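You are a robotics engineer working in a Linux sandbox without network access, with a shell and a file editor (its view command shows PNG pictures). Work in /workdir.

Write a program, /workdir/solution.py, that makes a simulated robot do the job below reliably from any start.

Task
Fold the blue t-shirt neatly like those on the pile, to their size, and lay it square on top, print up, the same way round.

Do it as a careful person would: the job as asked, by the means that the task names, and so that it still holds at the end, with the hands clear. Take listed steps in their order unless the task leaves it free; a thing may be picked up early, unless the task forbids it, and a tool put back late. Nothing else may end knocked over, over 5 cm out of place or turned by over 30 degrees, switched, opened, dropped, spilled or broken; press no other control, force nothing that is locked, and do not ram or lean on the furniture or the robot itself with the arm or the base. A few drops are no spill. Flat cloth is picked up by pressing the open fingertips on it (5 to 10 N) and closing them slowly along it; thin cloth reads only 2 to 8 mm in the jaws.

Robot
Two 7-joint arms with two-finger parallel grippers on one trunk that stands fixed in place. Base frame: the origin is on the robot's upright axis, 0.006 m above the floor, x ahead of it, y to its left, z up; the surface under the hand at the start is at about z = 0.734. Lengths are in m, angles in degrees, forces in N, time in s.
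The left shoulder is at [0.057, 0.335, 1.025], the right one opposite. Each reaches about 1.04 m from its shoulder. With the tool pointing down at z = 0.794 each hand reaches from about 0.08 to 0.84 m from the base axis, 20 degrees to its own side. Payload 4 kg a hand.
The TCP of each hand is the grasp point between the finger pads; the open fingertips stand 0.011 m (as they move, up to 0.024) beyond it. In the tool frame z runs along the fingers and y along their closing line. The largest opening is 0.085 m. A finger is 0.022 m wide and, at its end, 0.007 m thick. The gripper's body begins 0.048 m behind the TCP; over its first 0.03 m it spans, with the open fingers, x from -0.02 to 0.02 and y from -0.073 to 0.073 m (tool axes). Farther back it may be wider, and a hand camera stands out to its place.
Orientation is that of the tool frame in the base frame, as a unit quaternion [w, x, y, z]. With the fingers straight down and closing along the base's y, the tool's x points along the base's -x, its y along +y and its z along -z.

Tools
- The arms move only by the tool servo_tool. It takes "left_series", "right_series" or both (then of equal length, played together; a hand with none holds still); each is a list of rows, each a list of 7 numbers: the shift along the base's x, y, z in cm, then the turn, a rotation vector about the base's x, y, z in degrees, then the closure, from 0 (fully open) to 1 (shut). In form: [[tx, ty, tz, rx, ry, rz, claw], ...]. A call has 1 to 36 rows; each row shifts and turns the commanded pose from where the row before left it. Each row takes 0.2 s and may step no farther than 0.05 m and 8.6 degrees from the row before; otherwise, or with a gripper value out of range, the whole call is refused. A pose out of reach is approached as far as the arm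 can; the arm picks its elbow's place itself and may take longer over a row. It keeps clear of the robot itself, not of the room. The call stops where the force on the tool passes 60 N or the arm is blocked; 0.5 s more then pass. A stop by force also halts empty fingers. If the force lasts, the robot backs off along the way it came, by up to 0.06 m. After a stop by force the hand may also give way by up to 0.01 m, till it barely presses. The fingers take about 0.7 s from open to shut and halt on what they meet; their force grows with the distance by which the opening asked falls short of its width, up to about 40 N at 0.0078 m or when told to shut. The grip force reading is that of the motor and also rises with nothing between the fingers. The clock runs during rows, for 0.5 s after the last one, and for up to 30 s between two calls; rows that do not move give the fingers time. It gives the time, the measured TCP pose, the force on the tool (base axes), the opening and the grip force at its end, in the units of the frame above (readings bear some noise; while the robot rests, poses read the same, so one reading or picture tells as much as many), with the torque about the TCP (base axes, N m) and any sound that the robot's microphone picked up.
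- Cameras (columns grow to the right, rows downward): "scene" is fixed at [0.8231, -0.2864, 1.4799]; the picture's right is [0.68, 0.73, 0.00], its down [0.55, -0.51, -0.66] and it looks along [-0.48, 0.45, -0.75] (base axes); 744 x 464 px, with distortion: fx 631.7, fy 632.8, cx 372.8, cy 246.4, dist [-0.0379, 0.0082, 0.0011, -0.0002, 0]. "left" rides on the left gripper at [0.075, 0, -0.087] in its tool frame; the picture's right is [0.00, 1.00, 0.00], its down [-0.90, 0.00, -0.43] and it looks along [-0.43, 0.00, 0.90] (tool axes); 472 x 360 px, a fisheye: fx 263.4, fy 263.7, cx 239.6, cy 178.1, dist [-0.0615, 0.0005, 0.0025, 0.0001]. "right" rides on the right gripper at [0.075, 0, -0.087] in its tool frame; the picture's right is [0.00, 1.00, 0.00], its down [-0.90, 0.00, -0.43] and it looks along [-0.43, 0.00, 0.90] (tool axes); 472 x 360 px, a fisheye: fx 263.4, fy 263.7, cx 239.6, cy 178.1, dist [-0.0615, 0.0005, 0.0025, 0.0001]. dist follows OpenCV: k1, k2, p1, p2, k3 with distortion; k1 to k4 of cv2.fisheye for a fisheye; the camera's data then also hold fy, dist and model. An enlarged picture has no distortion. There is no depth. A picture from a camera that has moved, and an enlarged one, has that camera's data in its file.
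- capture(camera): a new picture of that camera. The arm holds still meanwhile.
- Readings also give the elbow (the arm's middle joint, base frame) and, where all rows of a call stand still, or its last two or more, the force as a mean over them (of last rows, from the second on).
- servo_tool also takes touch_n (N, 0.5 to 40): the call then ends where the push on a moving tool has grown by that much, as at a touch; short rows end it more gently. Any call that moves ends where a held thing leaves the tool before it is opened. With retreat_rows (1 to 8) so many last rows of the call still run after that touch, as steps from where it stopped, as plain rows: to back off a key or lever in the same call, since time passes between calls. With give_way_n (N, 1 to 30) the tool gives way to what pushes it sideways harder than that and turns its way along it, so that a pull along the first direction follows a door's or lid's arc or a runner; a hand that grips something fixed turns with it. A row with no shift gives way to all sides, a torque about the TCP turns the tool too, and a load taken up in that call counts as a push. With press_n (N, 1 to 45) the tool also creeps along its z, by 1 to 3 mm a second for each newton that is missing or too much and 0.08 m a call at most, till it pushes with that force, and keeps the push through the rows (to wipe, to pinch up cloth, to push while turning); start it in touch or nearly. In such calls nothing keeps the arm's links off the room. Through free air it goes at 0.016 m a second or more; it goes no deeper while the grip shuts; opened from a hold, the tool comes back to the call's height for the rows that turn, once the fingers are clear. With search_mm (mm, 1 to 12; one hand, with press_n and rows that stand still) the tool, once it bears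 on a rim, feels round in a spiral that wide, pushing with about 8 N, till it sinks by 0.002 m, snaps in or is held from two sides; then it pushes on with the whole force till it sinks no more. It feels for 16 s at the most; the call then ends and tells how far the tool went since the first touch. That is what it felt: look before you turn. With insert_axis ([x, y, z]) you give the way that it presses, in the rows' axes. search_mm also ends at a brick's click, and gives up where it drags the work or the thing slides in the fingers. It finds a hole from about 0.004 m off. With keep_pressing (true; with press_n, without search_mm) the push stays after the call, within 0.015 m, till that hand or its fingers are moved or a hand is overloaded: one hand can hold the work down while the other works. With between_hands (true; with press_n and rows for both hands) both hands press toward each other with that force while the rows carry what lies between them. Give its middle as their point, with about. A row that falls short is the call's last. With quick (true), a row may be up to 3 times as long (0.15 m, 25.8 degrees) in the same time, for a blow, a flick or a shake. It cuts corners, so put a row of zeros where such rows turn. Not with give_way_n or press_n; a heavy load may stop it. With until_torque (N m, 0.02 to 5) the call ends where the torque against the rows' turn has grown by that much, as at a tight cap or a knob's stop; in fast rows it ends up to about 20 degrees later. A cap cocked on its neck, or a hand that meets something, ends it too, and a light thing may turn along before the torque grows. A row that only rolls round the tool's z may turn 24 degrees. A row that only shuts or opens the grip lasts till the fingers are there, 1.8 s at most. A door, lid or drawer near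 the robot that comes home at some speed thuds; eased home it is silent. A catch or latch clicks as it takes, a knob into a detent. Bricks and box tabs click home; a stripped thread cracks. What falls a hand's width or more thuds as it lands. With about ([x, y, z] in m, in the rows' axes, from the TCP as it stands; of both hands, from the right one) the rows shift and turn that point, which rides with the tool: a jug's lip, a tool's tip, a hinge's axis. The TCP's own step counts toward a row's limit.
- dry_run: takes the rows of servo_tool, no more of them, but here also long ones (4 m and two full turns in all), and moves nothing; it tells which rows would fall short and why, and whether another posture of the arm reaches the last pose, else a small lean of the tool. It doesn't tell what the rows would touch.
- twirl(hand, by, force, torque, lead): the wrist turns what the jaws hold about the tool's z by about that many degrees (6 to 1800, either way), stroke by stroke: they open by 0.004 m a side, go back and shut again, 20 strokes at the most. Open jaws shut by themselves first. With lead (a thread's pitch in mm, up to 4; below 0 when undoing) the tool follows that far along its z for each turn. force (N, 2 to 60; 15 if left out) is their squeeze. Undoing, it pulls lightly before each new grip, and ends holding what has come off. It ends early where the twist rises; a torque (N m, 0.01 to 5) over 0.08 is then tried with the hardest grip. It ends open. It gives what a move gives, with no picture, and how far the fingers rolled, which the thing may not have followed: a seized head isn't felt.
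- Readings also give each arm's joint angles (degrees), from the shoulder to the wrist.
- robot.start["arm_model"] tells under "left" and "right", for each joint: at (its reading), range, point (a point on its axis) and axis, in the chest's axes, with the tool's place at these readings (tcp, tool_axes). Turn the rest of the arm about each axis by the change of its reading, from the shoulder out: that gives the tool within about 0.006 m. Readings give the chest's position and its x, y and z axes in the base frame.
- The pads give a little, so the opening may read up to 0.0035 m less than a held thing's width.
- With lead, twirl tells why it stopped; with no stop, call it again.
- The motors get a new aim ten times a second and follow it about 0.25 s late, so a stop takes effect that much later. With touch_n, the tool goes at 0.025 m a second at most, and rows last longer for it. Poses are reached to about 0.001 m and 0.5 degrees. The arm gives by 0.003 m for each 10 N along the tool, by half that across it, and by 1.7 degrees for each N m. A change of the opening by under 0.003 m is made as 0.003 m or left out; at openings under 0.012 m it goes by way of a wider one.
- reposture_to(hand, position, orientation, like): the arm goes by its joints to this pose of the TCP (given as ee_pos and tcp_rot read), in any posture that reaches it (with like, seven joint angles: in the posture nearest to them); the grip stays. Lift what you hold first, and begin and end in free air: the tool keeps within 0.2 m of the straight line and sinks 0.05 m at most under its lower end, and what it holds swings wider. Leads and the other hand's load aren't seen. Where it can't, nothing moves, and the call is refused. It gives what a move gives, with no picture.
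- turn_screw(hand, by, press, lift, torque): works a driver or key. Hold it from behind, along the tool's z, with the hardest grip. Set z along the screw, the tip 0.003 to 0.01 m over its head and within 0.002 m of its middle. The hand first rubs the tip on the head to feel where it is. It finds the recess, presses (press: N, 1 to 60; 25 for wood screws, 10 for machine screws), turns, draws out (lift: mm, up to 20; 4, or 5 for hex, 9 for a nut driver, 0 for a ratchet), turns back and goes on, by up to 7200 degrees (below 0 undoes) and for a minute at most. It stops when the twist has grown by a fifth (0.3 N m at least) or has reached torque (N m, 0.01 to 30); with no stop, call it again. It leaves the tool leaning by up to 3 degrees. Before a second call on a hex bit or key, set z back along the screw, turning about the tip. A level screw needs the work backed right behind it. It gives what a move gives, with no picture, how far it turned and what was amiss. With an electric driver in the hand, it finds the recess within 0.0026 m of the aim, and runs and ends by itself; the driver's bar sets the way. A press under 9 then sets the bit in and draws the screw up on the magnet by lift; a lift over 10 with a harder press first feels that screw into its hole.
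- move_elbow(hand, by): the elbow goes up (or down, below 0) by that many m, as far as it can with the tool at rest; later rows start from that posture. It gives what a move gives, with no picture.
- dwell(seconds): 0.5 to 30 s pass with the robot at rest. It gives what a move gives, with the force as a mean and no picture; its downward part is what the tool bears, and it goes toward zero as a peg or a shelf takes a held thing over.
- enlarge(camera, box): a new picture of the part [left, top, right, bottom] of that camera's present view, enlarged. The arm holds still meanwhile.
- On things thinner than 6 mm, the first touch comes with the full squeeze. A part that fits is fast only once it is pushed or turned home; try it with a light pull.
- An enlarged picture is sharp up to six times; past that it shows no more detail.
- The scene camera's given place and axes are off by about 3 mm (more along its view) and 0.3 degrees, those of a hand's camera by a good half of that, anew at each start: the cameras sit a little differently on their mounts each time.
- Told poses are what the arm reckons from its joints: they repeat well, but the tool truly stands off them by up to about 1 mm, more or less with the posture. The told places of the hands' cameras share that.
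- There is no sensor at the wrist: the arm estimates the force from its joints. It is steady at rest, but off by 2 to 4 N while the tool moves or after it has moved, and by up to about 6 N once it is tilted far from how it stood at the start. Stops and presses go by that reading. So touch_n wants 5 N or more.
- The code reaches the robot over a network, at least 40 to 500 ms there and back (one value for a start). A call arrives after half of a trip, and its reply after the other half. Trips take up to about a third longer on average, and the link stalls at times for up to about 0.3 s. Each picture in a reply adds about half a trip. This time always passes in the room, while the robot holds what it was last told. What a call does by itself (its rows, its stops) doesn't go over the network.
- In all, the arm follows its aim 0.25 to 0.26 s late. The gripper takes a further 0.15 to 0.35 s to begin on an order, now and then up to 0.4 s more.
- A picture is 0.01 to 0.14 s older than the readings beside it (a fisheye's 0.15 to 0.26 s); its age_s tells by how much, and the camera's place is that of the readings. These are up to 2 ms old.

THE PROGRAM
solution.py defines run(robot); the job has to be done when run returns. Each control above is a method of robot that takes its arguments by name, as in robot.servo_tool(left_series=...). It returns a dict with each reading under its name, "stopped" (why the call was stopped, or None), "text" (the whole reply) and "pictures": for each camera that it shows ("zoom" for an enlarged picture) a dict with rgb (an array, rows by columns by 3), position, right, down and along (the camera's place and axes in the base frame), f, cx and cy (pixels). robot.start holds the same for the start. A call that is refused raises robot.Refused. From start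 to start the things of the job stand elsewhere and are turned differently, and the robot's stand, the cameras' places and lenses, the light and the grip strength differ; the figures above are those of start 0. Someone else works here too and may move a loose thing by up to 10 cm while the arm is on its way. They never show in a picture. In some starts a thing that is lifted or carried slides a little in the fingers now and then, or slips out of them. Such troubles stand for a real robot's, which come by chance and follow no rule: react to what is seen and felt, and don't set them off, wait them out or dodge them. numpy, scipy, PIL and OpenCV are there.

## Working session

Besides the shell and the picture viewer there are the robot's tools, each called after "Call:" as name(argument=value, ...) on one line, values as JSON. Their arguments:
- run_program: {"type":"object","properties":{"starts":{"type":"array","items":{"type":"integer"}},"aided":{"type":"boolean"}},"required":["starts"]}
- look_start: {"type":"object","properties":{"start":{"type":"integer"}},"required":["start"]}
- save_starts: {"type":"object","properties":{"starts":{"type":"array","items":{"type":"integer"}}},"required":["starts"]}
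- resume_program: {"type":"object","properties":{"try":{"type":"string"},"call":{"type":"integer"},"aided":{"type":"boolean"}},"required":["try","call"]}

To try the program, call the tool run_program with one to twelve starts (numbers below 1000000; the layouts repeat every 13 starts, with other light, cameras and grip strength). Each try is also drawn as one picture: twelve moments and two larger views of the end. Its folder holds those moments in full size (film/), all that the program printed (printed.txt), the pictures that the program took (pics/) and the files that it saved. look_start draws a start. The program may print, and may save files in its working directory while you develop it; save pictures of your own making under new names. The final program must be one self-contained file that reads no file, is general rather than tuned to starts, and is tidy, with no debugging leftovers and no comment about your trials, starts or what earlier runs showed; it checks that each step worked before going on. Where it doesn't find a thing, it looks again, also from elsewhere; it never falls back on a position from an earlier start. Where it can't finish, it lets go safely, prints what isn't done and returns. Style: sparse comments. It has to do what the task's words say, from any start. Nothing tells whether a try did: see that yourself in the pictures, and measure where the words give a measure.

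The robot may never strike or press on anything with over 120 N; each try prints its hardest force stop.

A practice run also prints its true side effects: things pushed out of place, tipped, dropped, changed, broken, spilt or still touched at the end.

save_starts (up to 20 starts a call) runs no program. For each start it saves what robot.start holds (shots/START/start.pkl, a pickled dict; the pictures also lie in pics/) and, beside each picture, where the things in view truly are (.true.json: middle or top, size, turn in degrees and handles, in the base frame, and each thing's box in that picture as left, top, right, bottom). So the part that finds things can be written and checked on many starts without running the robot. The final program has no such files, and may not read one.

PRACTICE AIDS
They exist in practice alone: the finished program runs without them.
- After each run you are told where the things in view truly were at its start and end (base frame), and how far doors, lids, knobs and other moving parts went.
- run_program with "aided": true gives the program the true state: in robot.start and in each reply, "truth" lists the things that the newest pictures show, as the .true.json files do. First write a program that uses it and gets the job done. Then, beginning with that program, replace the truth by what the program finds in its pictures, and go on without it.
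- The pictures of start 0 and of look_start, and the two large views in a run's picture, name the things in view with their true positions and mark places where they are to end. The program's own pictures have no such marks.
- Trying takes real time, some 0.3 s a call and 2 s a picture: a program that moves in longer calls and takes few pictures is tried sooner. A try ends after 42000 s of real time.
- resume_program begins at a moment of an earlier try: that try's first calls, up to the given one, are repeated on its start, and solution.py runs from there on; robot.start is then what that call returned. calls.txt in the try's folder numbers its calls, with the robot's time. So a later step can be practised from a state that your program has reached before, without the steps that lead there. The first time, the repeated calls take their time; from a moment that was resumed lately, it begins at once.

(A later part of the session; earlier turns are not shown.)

```bash
cd /workdir && ls . dev runs | head -100 && wc -l src/* && cat src/a_see.py
```

```text
.:
build.sh
dev
pics
runs
shots
solution.py
src
start0
v

dev:
__pycache__
bench.py
bot.py
cam.py
common.py
e1.py
e2.py
e3.py
e4.py
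e5.py
e6.py
e7.py
ed.py
end.py
fin.py
grips.py
hook.py
kin.py
masks.pkl
mk.sh
mock.py
mont.py
old_b_move.py
seq.py
sol.py
src_010
src_012
src_013
src_014
src_016
src_017
t1.py
t2.py
t3.py
t4.py
t5.py
t6.py
t7.py
t8.py
top.py

runs:
002_start13
003_start2
004_start0
004_start1
004_start10
004_start11
004_start2
004_start3
004_start4
004_start5
004_start6
004_start7
004_start8
004_start9
005_start106
005_start119
005_start132
005_start145
005_start15
005_start2
005_start28
005_start41
005_start54
005_start67
005_start80
005_start93
006_start106
006_start119
006_start132
006_start145
006_start15
006_start2
006_start28
006_start41
006_start54
006_start67
006_start80
006_start93
007_start0
007_start1
007_start10
007_start11
007_start2
007_start3
007_start4
007_start5
  290 src/a_see.py
  369 src/b_move.py
  279 src/c_job.py
  938 total
"""Spread a crumpled t-shirt, fold it like those on the pile and lay it on top."""
import collections
import itertools

import cv2
import numpy as np
from scipy import ndimage, optimize
from scipy.spatial import cKDTree
from scipy.spatial.transform import Rotation

HANDS = ("left", "right")
OTHER = {"left": "right", "right": "left"}
SIDE = {"left": 1.0, "right": -1.0}

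CELL = 0.002                          # top views: rows run along x, columns along y
ORIGIN = np.array([0.1, -1.0])
SHAPE = (560, 1000)


class Failure(Exception):
    pass


def unit(v):
    return v / (np.linalg.norm(v, axis=-1, keepdims=True) + 1e-12)


def heading(v):
    return np.degrees(np.arctan2(v[1], v[0]))


def towards(degrees):
    return np.array([np.cos(np.radians(degrees)), np.sin(np.radians(degrees))])


def left_of(v):
    return np.stack([-v[..., 1], v[..., 0]], -1)


def wrap(degrees):
    return (degrees + 180) % 360 - 180


def dist(a, b):
    return np.linalg.norm(np.subtract(a, b), axis=-1)


def over(value, limit):
    return np.maximum(value - limit, 0)


def minimise(residuals, guess, step, rounds=40):
    """Least squares for a function that takes a batch of guesses."""
    best = np.array(guess, float)
    dampings = np.array([1e-4, 1e-2, 0.1, 1, 10, 100])
    for _ in range(rounds):
        r = residuals(np.vstack([best, best + np.diag(np.broadcast_to(step, best.shape))]))
        slopes, before = r[1:] - r[0], (r[0] ** 2).sum()
        normal = slopes @ slopes.T
        scale = np.diag(np.diag(normal) + 1e-12)
        tries = np.array([best - step * np.linalg.solve(normal + d * scale, slopes @ r[0]) for d in dampings])
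        costs = (residuals(tries) ** 2).sum(1)
        if costs.min() > 0.999 * before:
            return before, best
        best = tries[costs.argmin()]
    return costs.min(), best


class Frame:
    """A place and a heading on the table."""

    def __init__(self, origin, angle):
        self.origin, self.angle = np.array(origin, float), float(angle)
        self.x = towards(angle)
        self.y = left_of(self.x)

    def world(self, p):
        return self.origin + np.asarray(p, float) @ np.array([self.x, self.y])

    def local(self, p):
        return (np.asarray(p, float) - self.origin) @ np.array([self.x, self.y]).T


# ---------------------------------------------------------------- seeing

def project(pic, points):
    d = points - pic["position"]
    x, y, z = d @ pic["right"], d @ pic["down"], d @ pic["along"]
    r = np.hypot(x, y) + 1e-12
    angle = np.arctan2(r, z)
    k = pic.get("dist", np.zeros(5))
    if pic.get("model") == "fisheye":
        radius = angle * np.polyval([k[3], k[2], k[1], k[0], 1], angle ** 2)
    else:
        t = np.tan(np.minimum(angle, 1.1))
        radius = t * np.polyval([k[4], k[1], k[0], 1], t ** 2)
    u = pic["f"] * x * radius / r + pic["cx"]
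    v = pic.get("fy", pic["f"]) * y * radius / r + pic["cy"]
    return u.astype(np.float32), v.astype(np.float32), angle


def cells(points):
    index = np.round((np.asarray(points) - ORIGIN) / CELL).astype(int)
    return tuple(np.moveaxis(np.clip(index, 0, np.array(SHAPE) - 1), -1, 0))


def places(mask):
    return np.argwhere(mask) * CELL + ORIGIN


def area(mask):
    return mask.sum() * CELL ** 2


def grow(mask, by):
    if by < 0:
        return ~grow(~mask, -by)
    return cv2.distanceTransform((~mask).astype(np.uint8), cv2.DIST_L2, 5) <= by / CELL


def fill(polygon):
    mask = np.zeros(SHAPE, np.uint8)
    corners = np.round((np.asarray(polygon) - ORIGIN)[:, ::-1] / CELL * 16).astype(np.int32)
    return cv2.fillPoly(mask, [corners], 1, shift=4) > 0


def blobs(mask, least):
    labels, count = ndimage.label(mask)
    sizes = np.bincount(labels.ravel())[1:] * CELL ** 2
    return [labels == i + 1 for i in np.argsort(-sizes) if sizes[i] >= least]


def resample(loop, step):
    loop = np.vstack([loop, loop[:1]])
    s = np.r_[0, np.cumsum(dist(loop[1:], loop[:-1]))]
    t = np.linspace(0, s[-1], max(int(s[-1] / step), 8), endpoint=False)
    return np.stack([np.interp(t, s, loop[:, i]) for i in range(2)], 1)


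def outline(mask, step=0.003):
    """The rim of a blob, anticlockwise in even steps."""
    loops, _ = cv2.findContours(mask.astype(np.uint8), cv2.RETR_EXTERNAL, cv2.CHAIN_APPROX_NONE)
    loop = max(loops, key=len)[:, 0, ::-1] * CELL + ORIGIN
    if cv2.contourArea(loop.astype(np.float32), True) < 0:
        loop = loop[::-1]
    loop = resample(ndimage.gaussian_filter1d(loop, 1.0, axis=0, mode="wrap"), step)
    return loop + normals(loop) * CELL / 2


def normals(loop, span=2):
    return -left_of(unit(np.roll(loop, -span, 0) - np.roll(loop, span, 0)))


def sharpness(rim, span=8):
    ahead, behind = unit(np.roll(rim, -span, 0) - rim), unit(rim - np.roll(rim, span, 0))
    return np.degrees(np.arctan2((left_of(behind) * ahead).sum(1), (behind * ahead).sum(1)))


class View:
    """A picture redrawn as the plane at height z, seen from above."""

    def __init__(self, pic, z):
        self.pic, self.z = pic, z
        grid = np.moveaxis(np.indices(SHAPE), 0, -1) * CELL + ORIGIN
        u, v, angle = project(pic, np.dstack([grid, np.full(SHAPE, z)]))
        rows, columns = pic["rgb"].shape[:2]
        self.seen = (angle < 1.02) & (u > 1) & (v > 1) & (u < columns - 2) & (v < rows - 2)
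        self.rgb = cv2.remap(pic["rgb"].astype(np.float32), u, v, cv2.INTER_LINEAR)
        red, green, blue = np.moveaxis(cv2.GaussianBlur(self.rgb, (0, 0), 0.7), -1, 0)
        self.blue = self.seen & (blue - red > 0.06 * (blue + red) + 2) & (blue > 1.08 * green)
        self.red = red

    def garments(self, within):
        """Blue patches, cut off halfway up their blurred edges."""
        core = ndimage.binary_opening(self.blue & within, iterations=2)
        window = np.ones((9, 9), np.uint8)
        low, high = cv2.erode(self.red, window), cv2.dilate(self.red, window)
        dark = (self.red < 0.45 * low + 0.55 * high) | (high < 1.5 * low)
        mask = ndimage.binary_opening(core | (grow(core, 0.006) & dark))
        return blobs(mask, 0.004)

    def smooth_region(self):
        light = np.log(cv2.GaussianBlur(self.rgb[..., 1], (0, 0), 1.5) + 10)
        smooth = self.seen & (np.hypot(*np.gradient(light)) < 0.012) & ~self.blue
        around = grow(self.blue & ndimage.binary_erosion(self.blue, iterations=10), 0.08)
        found = blobs(grow(smooth, -0.012), 0.05)
        return grow(max(found, key=lambda b: (b & around).sum()), 0.02) if found else None


class Table(Frame):
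    """Its origin is on the near edge, straight ahead of the robot."""

    def __init__(self, views):
        regions = [r for r in (v.smooth_region() for v in views) if r is not None]
        if not regions:
            raise Failure("the table was not found")
        points = places(np.any(regions, 0)).astype(np.float32)
        angle = (cv2.minAreaRect(points)[2] + 45) % 90 - 45
        low, high = np.percentile(Frame([0, 0], angle).local(points), [0.1, 99.9], axis=0)
        super().__init__(towards(angle) * low[0], angle)
        self.depth, self.right, self.left = high[0] - low[0], low[1], high[1]
        self.mask = fill(self.world([[0, self.right], [self.depth, self.right],
                                     [self.depth, self.left], [0, self.left]]))


def print_of(mask):
    """The light print enclosed by a blue patch."""
    holes = blobs(ndimage.binary_fill_holes(mask) & ~mask, 0.0002)
    return np.any(holes, 0) if holes else np.zeros(SHAPE, bool)


class Parcel(Frame):
    """The rectangle of a folded shirt; x points to the collar, away from the print or roughly as told."""

    def __init__(self, mask, roughly=None):
        self.mask, self.motif = ndimage.binary_fill_holes(mask), print_of(mask)
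        self.rim = outline(mask)
        centre, size, angle = cv2.minAreaRect(self.rim.astype(np.float32))
        frame = Frame(centre, angle + (90 if size[1] > size[0] else 0))
        if roughly is not None:
            frame = Frame(centre, roughly)
        elif self.motif.any() and frame.local(places(self.motif).mean(0))[0] > 0:
            frame = Frame(centre, frame.angle + 180)
        p = frame.local(self.rim)
        middle = np.abs(p[:, 0]) < 0.35 * max(size)
        sides = [np.polyfit(*p[middle & (s * p[:, 1] > 0)].T, 1) for s in (1, -1)]
        slope, offset = np.mean(sides, 0)
        frame = Frame(frame.world([0, offset]), frame.angle + np.degrees(np.arctan(slope)))
        p = frame.local(self.rim)
        super().__init__(frame.world([(p[:, 0].min() + p[:, 0].max()) / 2, 0]), wrap(frame.angle))
        self.length, self.width = np.ptp(p[:, 0]), sides[0][1] - sides[1][1]
        self.fullness = area(self.mask) / (size[0] * size[1])


# A flat t-shirt: x runs from the hem to the collar.
HEM, ARMPIT, CUFF, SLEEVE, NECK = np.array([[0, 0.158], [0.253, 0.162], [0.245, 0.2], [0.333, 0.246], [0.43, 0.053]])
HALF_PATTERN = np.array([HEM, ARMPIT, CUFF, SLEEVE, [0.38, 0.16], [0.402, 0.1], NECK, [0.419, 0.02]])
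PATTERN = resample(np.vstack([HALF_PATTERN * [1, -1], HALF_PATTERN[::-1]]), 0.003)


class Shirt(Frame):
    """The pattern, placed where it explains most of a blob's rim."""

    def __init__(self, mask):
        self.mask, self.motif = ndimage.binary_fill_holes(mask), print_of(mask)
        self.rim, self.centre = outline(mask), places(mask).mean(0)
        self.outward, self.sharpness = normals(self.rim, 4), sharpness(self.rim)
        self.tree = cKDTree(np.c_[PATTERN, 0.02 * normals(PATTERN, 4)])
        guesses = sorted((self.vote(angle) for angle in range(0, 360, 6)), key=self.merit)[-12:]
        best = max((self.refine(guess) for guess in guesses), key=self.merit)
        super().__init__(best.origin, wrap(best.angle))
        self.gaps = cKDTree(self.rim).query(self.world(PATTERN))[0]
        self.openness = area(self.mask) / cv2.contourArea(PATTERN.astype(np.float32))

    def vote(self, angle):
        turned = Frame([0, 0], angle).world(PATTERN)
        i, j = np.nonzero(self.outward[::2] @ normals(turned, 4)[::2].T > 0.97)
        origins = self.rim[::2][i] - turned[::2][j]
        edges = np.linspace(-0.6, 0.6, 121)
        votes = np.histogram2d(*(origins - self.centre).T, edges)[0]
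        peak = np.unravel_index(ndimage.gaussian_filter(votes, 1.2).argmax(), votes.shape)
        return Frame(self.centre + edges[list(peak)] + 0.005, angle)

    def match(self, frame):
        return self.tree.query(np.c_[frame.local(self.rim), 0.02 * Frame([0, 0], frame.angle).local(self.outward)])

    def merit(self, frame):
        beyond = ~grow(fill(frame.world(PATTERN)), 0.025)[cells(self.rim)]
        return np.mean(np.exp(-(self.match(frame)[0] / 0.016) ** 2) - beyond)

    def refine(self, frame):
        for scale in np.geomspace(0.025, 0.01, 8):
            gaps, index = self.match(frame)
            p, n, weight = frame.local(self.rim), normals(PATTERN, 4)[index], 1 / (1 + (gaps / scale) ** 2)
            terms = np.c_[n, (left_of(p) * n).sum(1)] * weight[:, None]
            step = np.linalg.lstsq(terms, ((p - PATTERN[index]) * n).sum(1) * weight, rcond=None)[0]
            frame = Frame(frame.world(step[:2]), frame.angle + np.degrees(step[2]))
        return frame

    def corner(self, landmark, side, within):
        """The corner of the rim that stands for a corner of the pattern, if there is one."""
        away = dist(self.rim, self.world(landmark * [1, side]))
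        i = np.argmax(np.where(away < within, self.sharpness - 500 * away, -np.inf))
        return self.rim[i] if away[i] < within and self.sharpness[i] > 45 else None

    def sides(self):
        """Hem corner and sleeve tip of each side that shows both."""
        within = 0.04 if self.openness < 0.78 else 0.09
        found = {s: (self.corner(HEM, s, within), self.corner(SLEEVE, s, 0.07)) for s in (1, -1)}
        return {s: np.array(pair) for s, pair in found.items() if all(p is not None for p in pair)}
```

```bash
cd /workdir && cat src/b_move.py
```

```text
# ---------------------------------------------------------------- moving
# A pose is [x, y, z, yaw, lean towards x, lean towards y, closure].

HALF = 0.5
JAW = 0.0425
THIN = 0.0007
CLEAR = 0.14
UP = np.array([0, 0, 1.0])
HAND_BALLS = np.array([[0, 0, 0.005, 0.022], [0, 0.045, -0.06, 0.026], [0, -0.045, -0.06, 0.026],
                       [0, 0, -0.115, 0.048], [0.07, 0, -0.105, 0.036], [0, 0, -0.2, 0.048]])
RADII = np.r_[HAND_BALLS[:, 3], 0.064, 0.074, 0.08, 0.08, 0.07, 0.06]

Step = collections.namedtuple("Step", "point yaw lean outside grab")


def tool_axes(yaw, lean):
    way, angle = unit(lean), np.radians(dist(lean, 0))[..., None]
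    ahead = np.moveaxis(towards(yaw), 0, -1)
    axes = []
    for level in (-ahead, left_of(ahead)):
        part = (level * way).sum(-1, keepdims=True)
        axes.append(np.concatenate([level + part * (np.cos(angle) - 1) * way, part * np.sin(angle)], -1))
    return np.stack(axes + [np.concatenate([way * np.sin(angle), -np.cos(angle)], -1)], -2)


def orientation(pose):
    return Rotation.from_matrix(tool_axes(pose[3], pose[4:6]).T)


def servo_rows(poses):
    return [[*(100 * (b[:3] - a[:3])).tolist(),
             *(orientation(b) * orientation(a).inv()).as_rotvec(degrees=True).tolist(),
             float(np.clip(b[6], 0, 1))] for a, b in zip(poses[:-1], poses[1:])]


def fingertip(closure):
    """How far the fingertips stand beyond the TCP."""
    return np.interp(closure, [0, 0.2, 0.3, 0.5, 0.6, 0.8, 1],
                     [0.011, 0.016, 0.0183, 0.0218, 0.0228, 0.0242, 0.0245])


class Arm:
    def __init__(self, model, chest):
        self.at, self.range = np.radians(model["at"]), np.radians(model["range"])
        self.points, self.axes = np.array(model["point"]) + chest, unit(np.array(model["axis"]))
        self.tcp = np.array(model["tcp"]) + chest
        self.tool = Rotation.from_matrix(np.array(model["tool_axes"]).T).as_matrix()
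        self.shoulder, elbow, wrist = self.points[[1, 3, 5]]
        self.upper, self.fore, self.hand = dist([self.shoulder, elbow, wrist], [elbow, wrist, self.tcp])

    def forward(self, joints):
        turn, shift, points, axes = np.eye(3), np.zeros(3), [], []
        steps = Rotation.from_rotvec(self.axes * (joints - self.at)[:, None]).as_matrix()
        for step, point, axis in zip(steps, self.points, self.axes):
            points.append(turn @ point + shift)
            axes.append(turn @ axis)
            turn, shift = turn @ step, shift + turn @ (point - step @ point)
        return turn @ self.tcp + shift, turn @ self.tool, np.array(points), np.array(axes)

    def joints(self, pose):
        """Joint angles for a pose, with the elbow straight up."""
        goal = orientation(pose).as_matrix()
        azimuth = heading(pose[:3] - self.hand * goal[:, 2] - self.shoulder)
        q = np.radians([azimuth * self.axes[0, 2], 30, 0, 80, 0, 60, 0])
        for _ in range(60):
            tcp, tool, points, axes = self.forward(q)
            error = np.r_[pose[:3] - tcp, 0.3 * Rotation.from_matrix(goal @ tool.T).as_rotvec()]
            jacobian = np.vstack([np.cross(axes, tcp - points).T, 0.3 * axes.T])
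            jacobian[:, 2] = 0
            step = jacobian.T @ np.linalg.solve(jacobian @ jacobian.T + 1e-4 * np.eye(6), error)
            q = np.clip(q + step / max(1, np.abs(step).max() / 0.3), *self.range.T)
        return np.degrees(q)

    def shape(self, tcp, axes):
        """Centres of balls round the arm with its elbow up, and how much it strains there."""
        along = axes[..., 2, :]
        wrist = tcp - self.hand * along
        reach, out = dist(wrist, self.shoulder)[..., None], unit(wrist - self.shoulder)
        foot = (self.upper ** 2 - self.fore ** 2 + reach ** 2) / (2 * reach)
        up = unit(UP - out * out[..., 2:])
        elbow = self.shoulder + foot * out + np.sqrt(over(self.upper ** 2, foot ** 2)) * up
        bend = np.degrees(np.arccos(np.clip((unit(wrist - elbow) * along).sum(-1, keepdims=True), -1, 1)))
        ahead = ((elbow - self.shoulder)[..., :2] * unit(out[..., :2])).sum(-1, keepdims=True)
        strain = np.concatenate([200 * over(reach, self.upper + self.fore - 0.03), 200 * over(0.3, reach),
                                 over(bend, 100) / 3, over(22, bend) / 8, 30 * over(0.13, ahead)], -1)
        links = [a + t * (b - a) for a, b in ((wrist, elbow), (elbow, self.shoulder)) for t in (0, 0.33, 0.66)]
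        return np.concatenate([tcp[..., None, :] + HAND_BALLS[:, :3] @ axes, np.stack(links, -2)], -2), strain

    def easy_yaw(self, xy):
        return 180 + heading((xy[..., :2] - self.shoulder[:2]).T)


class Track:
    """The way of one pinch, as x, y and height of the fingertips; it takes hold at the first point.

    across: heading of the closing line, kept to within about `spare` degrees;
    turn and tilt: the change of yaw and the wanted lean at each point;
    play: by about how many degrees the fingers may twist the held edge;
    edge: one finger pins the cloth at the first point while the other sweeps in against `across`;
    dip: slope of the closing line that lets the sweeping finger reach the lowest layer;
    away: the shift with which the opened fingers leave the last point;
    rank: 1 or 2 where two hands are too close to pinch at once, so that the first leans aside for the second."""

    def __init__(self, points, across, spare=60, turn=0, tilt=0, play=50, edge=False, dip=0, away=(0, 0, 0.03), rank=0):
        self.across, self.spare, self.play, self.edge, self.dip = across, spare, play, edge, dip
        self.grab = max(rank, 1)
        lead = np.outer([[CLEAR, 0], [0.1, 0, 0.005], [0.24, 0.24, 0]][rank], UP)
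        self.points = np.vstack([points[0] + lead, points[1:], points[-1] + away, points[-1] + away + CLEAR * UP])
        self.turn = np.pad(np.broadcast_to(turn, len(points)), (len(lead) - 1, 2), "edge")
        self.tilt = np.pad(np.broadcast_to(tilt, (len(points), 2)), ((len(lead) - 1, 2), (0, 0)), "edge")

    def sweeper(self, yaw):
        return np.sign(left_of(towards(yaw)) @ towards(self.across)) * self.edge

    def steps(self, yaws, leans):
        outside = left_of(towards(yaws[self.grab])) * self.sweeper(yaws[self.grab])
        return [Step(*step, outside * (i <= self.grab), i == self.grab)
                for i, step in enumerate(zip(self.points, yaws, leans))]


class Rig:
    """The two arms, addressed by fingertip place and height over the table."""

    def __init__(self, robot):
        self.robot, self.state = robot, robot.start
        chest = np.array(robot.start["chest position"])
        self.arms = {h: Arm(robot.start["arm_model"][h], chest) for h in HANDS}
        self.aim = {h: np.array([0, 0, 0, 180, 0, 0, 0.0]) for h in HANDS}
        self.z = 0.735                # nominal until the table has been touched
        self.table = None
        for hand in HANDS:
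            self.aim[hand] = self.measured(hand)

    def measured(self, hand):
        w, x, y, z = self.state[hand + "_tcp_rot"]
        rotation = Rotation.from_quat([x, y, z, w])
        along = rotation.apply([0, 0, 1])
        lean = unit(along[:2]) * np.degrees(np.arccos(np.clip(-along[2], -1, 1)))
        pose = np.r_[self.state[hand + "_ee_pos"], self.aim[hand][3], lean, self.aim[hand][6]]
        pose[3] -= (orientation(pose).inv() * rotation).as_rotvec(degrees=True)[2]
        return pose

    def pose(self, point, yaw, lean=(0, 0), closure=1.0):
        """Shut fingertips over the point, the hand's lowest part at its height."""
        axes, tip = tool_axes(yaw, np.array(lean, float)), fingertip(closure)
        parts = np.array([[0, 0.011, JAW * (1 - closure) + 0.007, tip], [0, 0.02, 0.073, -0.048],
                          [0.03, 0.07, 0.04, -0.08]])
        drop = (parts @ [-axes[0, 2], abs(axes[0, 2]), abs(axes[1, 2]), -axes[2, 2]]).max()
        drop += (-fingertip(1) * axes[2, 2] - drop) * np.interp(point[2], [0.06, 0.16], [0, 1])
        return np.r_[point[:2] - fingertip(1) * axes[2, :2], self.z + point[2] + drop, yaw, lean, closure]

    def shifted(self, hand, by=(0, 0, 0), closure=None):
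        pose = self.aim[hand] + np.r_[by, 0, 0, 0, 0]
        pose[6] = pose[6] if closure is None else closure
        return pose

    def postures(self, tracks, yaws):
        """Yaws and leans that keep the arms within reach, over the table and clear of each other."""
        def unpack(x):
            for hand, part in zip(tracks, np.split(x.reshape(*x.shape[:-1], -1, 3), len(tracks), -2)):
                yield hand, part[..., 0], part[..., 1:]

        def residuals(x):
            parts, balls = [], []
            for (hand, yaw, lean), first in zip(unpack(x), yaws):
                track, arm, axes = tracks[hand], self.arms[hand], tool_axes(yaw, lean)
                centres, strain = arm.shape(track.points + [0, 0, self.z] - fingertip(1) * axes[..., 2, :], axes)
                most = 45 + 150 * track.points[:, 2]
                grab = track.grab
                slope = axes[:, grab, 1, 2] + track.sweeper(first) * np.sin(np.radians(track.dip))
                held = np.degrees((axes[..., :2] * towards(first + track.turn).T[:, None]).sum(-1))
                parts += [(yaw[:, grab] - first) / track.spare, 100 * slope, 8 * track.dip * axes[:, grab, 0, 2],
                          (held - held[:, [grab]]) / track.play,
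                          (lean - track.tilt) / 30, np.diff(lean - track.tilt, axis=1) / 15,
                          strain, over(dist(lean, 0), most) / 3, over(np.abs(yaw - arm.easy_yaw(track.points)), 135) / 5]
                parts.append(150 * over(self.table.right - 0.035 + RADII, self.table.local(centres[..., :2])[..., 1]))
                balls.append(centres)
            if len(balls) == 2:
                gaps = dist(balls[0][..., None, :], balls[1][..., None, :, :]) - RADII - RADII[:, None]
                parts.append(250 * over(0.022, gaps.min(-1)))
            return np.hstack([p.reshape(len(x), -1) for p in parts])

        guess = [np.outer(yaw + track.turn, [1, 0, 0]) for yaw, track in zip(yaws, tracks.values())]
        cost, best = minimise(residuals, np.ravel(guess), 0.05)
        return cost, {h: tracks[h].steps(yaw, lean) for h, yaw, lean in unpack(best)}

    def plan(self, tracks, hands=None):
        """Cost and steps by hand, for the best sharing of one or two tracks."""
        options = []
        for order in [hands] if hands else itertools.permutations(HANDS, len(tracks)):
            choices = []
            for hand, track in zip(order, tracks):
                easy = np.mean(self.arms[hand].easy_yaw(track.points) - track.turn)
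                offs = wrap(track.across + np.array([90, 270]) - easy)
                choices.append([(easy + off, abs(off) / 100) for off in offs if abs(off) < 140])
            crossed = sum(-SIDE[h] * t.points[:, 1] for h, t in zip(order, tracks)).max() * (len(tracks) - 1)
            for choice in itertools.product(*choices):
                yaws, twists = zip(*choice)
                cost, steps = self.postures(dict(zip(order, tracks)), yaws)
                options.append((cost + sum(twists) + 3000 * over(crossed, 0.06), steps))
        return min(options, key=lambda option: option[0])

    def move(self, ways, speed=0.24, **options):
        """Pass through waypoints, each a dict of poses by hand. Tells why it stopped, if it did."""
        hands = [h for h in HANDS if any(h in way for way in ways)]
        if speed > 0.25:
            options["quick"] = True
        turn = 14 if speed > 0.25 else 8.3
        track = [np.array([self.aim[h] for h in hands])]
        for way in ways:
            start = track[-1]
            change = np.array([way.get(h, pose) for h, pose in zip(hands, start)]) - start
            need = max(dist(change[:, :3], 0).max() / (0.2 * speed), dist(change[:, 3:6], 0).max() / turn)
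            count = max(1, int(np.ceil(need)))
            while any(dist(row[3:6], 0) > turn + 0.2 for s, c in zip(start, change)
                      for row in servo_rows([s + c * i / count for i in range(count + 1)])):
                count += 1
            track += [start + change * (i + 1) / count for i in range(count)]
        track = np.array(track)
        for first in range(0, len(track) - 1, 36):
            part = track[first:first + 37]
            series = {h + "_series": servo_rows(part[:, i]) for i, h in enumerate(hands)}
            self.state = self.robot.servo_tool(**series, **options)
            trouble = self.state["stopped"] or next((k for k in self.state if "out of reach" in k), None)
            for i, hand in enumerate(hands):
                self.aim[hand] = part[-1, i]
                free = self.aim[hand][2] > self.z + 0.1
                off = dist(self.aim[hand][:3], self.state[hand + "_ee_pos"]) > 0.003
                if trouble or "press_n" in options or (free and off):
                    self.aim[hand] = self.measured(hand)
            if trouble:
                return trouble
        return None

    def go(self, ways, speed=0.24, **options):
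        trouble = self.move(ways, speed, **options)
        if trouble:
            raise Failure(trouble)

    def room(self, poses):
        """The least room between the arms, and the way from the right one to the left one there."""
        left, right = (self.arms[h].shape(poses[h][:3], tool_axes(poses[h][3], poses[h][4:6]))[0] for h in HANDS)
        gaps = dist(left[:, None], right) - RADII - RADII[:, None]
        i, j = np.unravel_index(gaps.argmin(), gaps.shape)
        return gaps[i, j], unit(left[i] - right[j])

    def travel(self, poses):
        """Through free air, bowing apart where the arms would meet."""
        ways = []
        for share in np.linspace(0, 1, 7)[1:]:
            ways.append({h: aim + share * (poses.get(h, aim) - aim) for h, aim in self.aim.items()})
            for _ in range(8 if share < 1 else 0):
                room, apart = self.room(ways[-1])
                for hand, pose in ways[-1].items():
                    pose[:2] += SIDE[hand] * apart[:2] * over(0.04, room) / 2
        self.go(ways, 0.4)

    def reposture(self, hand, pose, share=1.0):
        """Go to the pose with the elbow up, or that share of the way up."""
        x, y, z, w = orientation(pose).as_quat().tolist()
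        like = share * self.arms[hand].joints(pose) + (1 - share) * np.array(self.state[hand + "_joint angles"])
        try:
            self.state = self.robot.reposture_to(hand=hand, position=pose[:3].tolist(), orientation=[w, x, y, z],
                                                 like=like.tolist())
        except self.robot.Refused:
            return False
        self.aim[hand][:6] = pose[:6]
        if self.state["stopped"]:
            self.aim[hand] = self.measured(hand)
            raise Failure(self.state["stopped"])
        return True

    def raise_elbow(self, hand):
        joints, pose = wrap(np.array(self.state[hand + "_joint angles"])), self.aim[hand].copy()
        if (abs(joints[2]) > 30 or joints[5] < -20) and not self.reposture(hand, pose):
            for share in (0.33, 0.5, 1):
                self.reposture(hand, pose, share)

    def view(self, hand, height=0.005):
        return View(self.robot.capture(camera=hand)["pictures"][hand], self.z + height)

    def look(self, hand, xy, height, distance=0.3):
        """A view from straight above a place."""
        yaw = self.arms[hand].easy_yaw(xy)
        self.travel({hand: np.r_[xy + 0.055 * towards(yaw), self.z + height + distance, yaw, -14 * towards(yaw), 0]})
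        self.robot.dwell(seconds=0.5)
        return self.view(hand, height)

    def feel(self, hand, xy, above):
        """Touches a top that lies lower than `above`, and tells its z."""
        def at(height):
            return {hand: self.pose(np.r_[xy, height], self.arms[hand].easy_yaw(xy), closure=HALF)}

        self.go([at(above + 0.1), at(above)])
        if not self.move([at(-0.04)], 0.012, touch_n=6):
            raise Failure("no top was felt")
        self.go([{hand: self.aim[hand]}] * 8, press_n=6)
        z = self.state[hand + "_ee_pos"][2] - fingertip(HALF)
        self.go([{hand: self.shifted(hand, [0, 0, 0.12])}])
        return z

    def holds(self, hand, least=THIN):
        return least < self.state[hand + "_gripper_width"] < 0.03

    def grips(self, hand, least):
        return self.holds(hand, least) and self.state[hand + "_grasp_force"] > 9

    def check(self, hands):
        if not all(self.holds(h) for h in hands):
            raise Failure("the cloth is not in the fingers")

    def way(self, steps, index, closure=1.0, rise=0.0, deeper=0.0):
        poses = {}
        for hand in steps:
            point, yaw, lean, outside, _ = steps[hand][index]
            poses[hand] = self.pose(point + np.r_[outside * (JAW * (1 - closure) - deeper), rise], yaw, lean, closure)
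        return poses

    def close_on(self, steps, closure, deeper, force):
        self.go([self.way(steps, 1, closure, rise, deeper) for rise in (0.04, 0.009, 0.002)])
        self.go([{h: self.aim[h] for h in steps}] * 4, press_n=force, insert_axis=[0, 0, -1])
        level = self.way(steps, 1, closure)
        offsets = {h: min(self.aim[h][2] - level[h][2], 0.007) for h in steps}
        ways = []
        for i, shut in enumerate(np.r_[np.linspace(closure, 1, 5), 1]):
            ways.append(self.way(steps, 1, shut, 0, deeper))
            for hand, pose in ways[-1].items():
                pose[:3] += np.r_[0.0006 * (-1) ** i * towards(pose[3]), offsets[hand] - 0.001]
        self.go(ways)
        print("pinch", deeper, *[f"{h[0]} off {1000 * offsets[h]:.1f} lean {np.degrees(np.arcsin(tool_axes(*steps[h][1][1:3])[0, 2])):.0f} w {1000 * self.state[h + '_gripper_width']:.1f} g {self.state[h + '_grasp_force']:.0f}" for h in steps])  # dev

    def seize(self, steps, closure, wanted):
        """A hand that has caught less cloth than wanted tries again, farther in."""
        self.close_on(steps, closure, 0, V["force"] if wanted > 0.003 else 6)
        for deeper in (0.004, 0.009):
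            lacking = {h: steps[h] for h in steps if not self.grips(h, wanted)}
            if lacking:
                self.go([self.way(lacking, 1, 0.7, rise) for rise in (0.002, 0.003, 0.004, 0.005, 0.04)])
                self.close_on(lacking, closure - deeper / (2 * JAW), deeper, 9)
        self.check(steps)

    def pinch(self, steps, closure=HALF, wanted=0.0015):
        self.travel(self.way(steps, 0, closure))
        for hand in steps:
            self.raise_elbow(hand)
        first = {h: s for h, s in steps.items() if s[1].grab}
        second = {h: s[1:] for h, s in steps.items() if h not in first}
        if second:
            self.go([self.way(second, 0, closure)])
        self.seize(first, closure, wanted)
        if second:
            self.go([self.way(first, 1, rise=0.005), self.way(first, 2)])
            self.seize(second, closure, wanted)

    def follow(self, steps, first=2, last=-2, speed=0.24):
        indices = range(len(next(iter(steps.values()))))[first:last]
        self.go([self.way(steps, i) for i in indices], speed)
        self.check(steps)

    def shake(self, steps, index, times=3):
        if len(steps) == 1:
            self.raise_elbow(*steps)
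        if self.move([self.way(steps, index, rise=rise) for rise in (-0.09, 0) * times], 0.6):
            self.go([self.way(steps, index)])
        self.check(steps)

    def release(self, steps, closure=0.65):
        self.go([self.way(steps, -3, closure, 0.0005 * i) for i in range(1, 5)] + [self.way(steps, -2, closure)], 0.12)
        self.go([self.way(steps, -1, min(closure, 0.65))])
```

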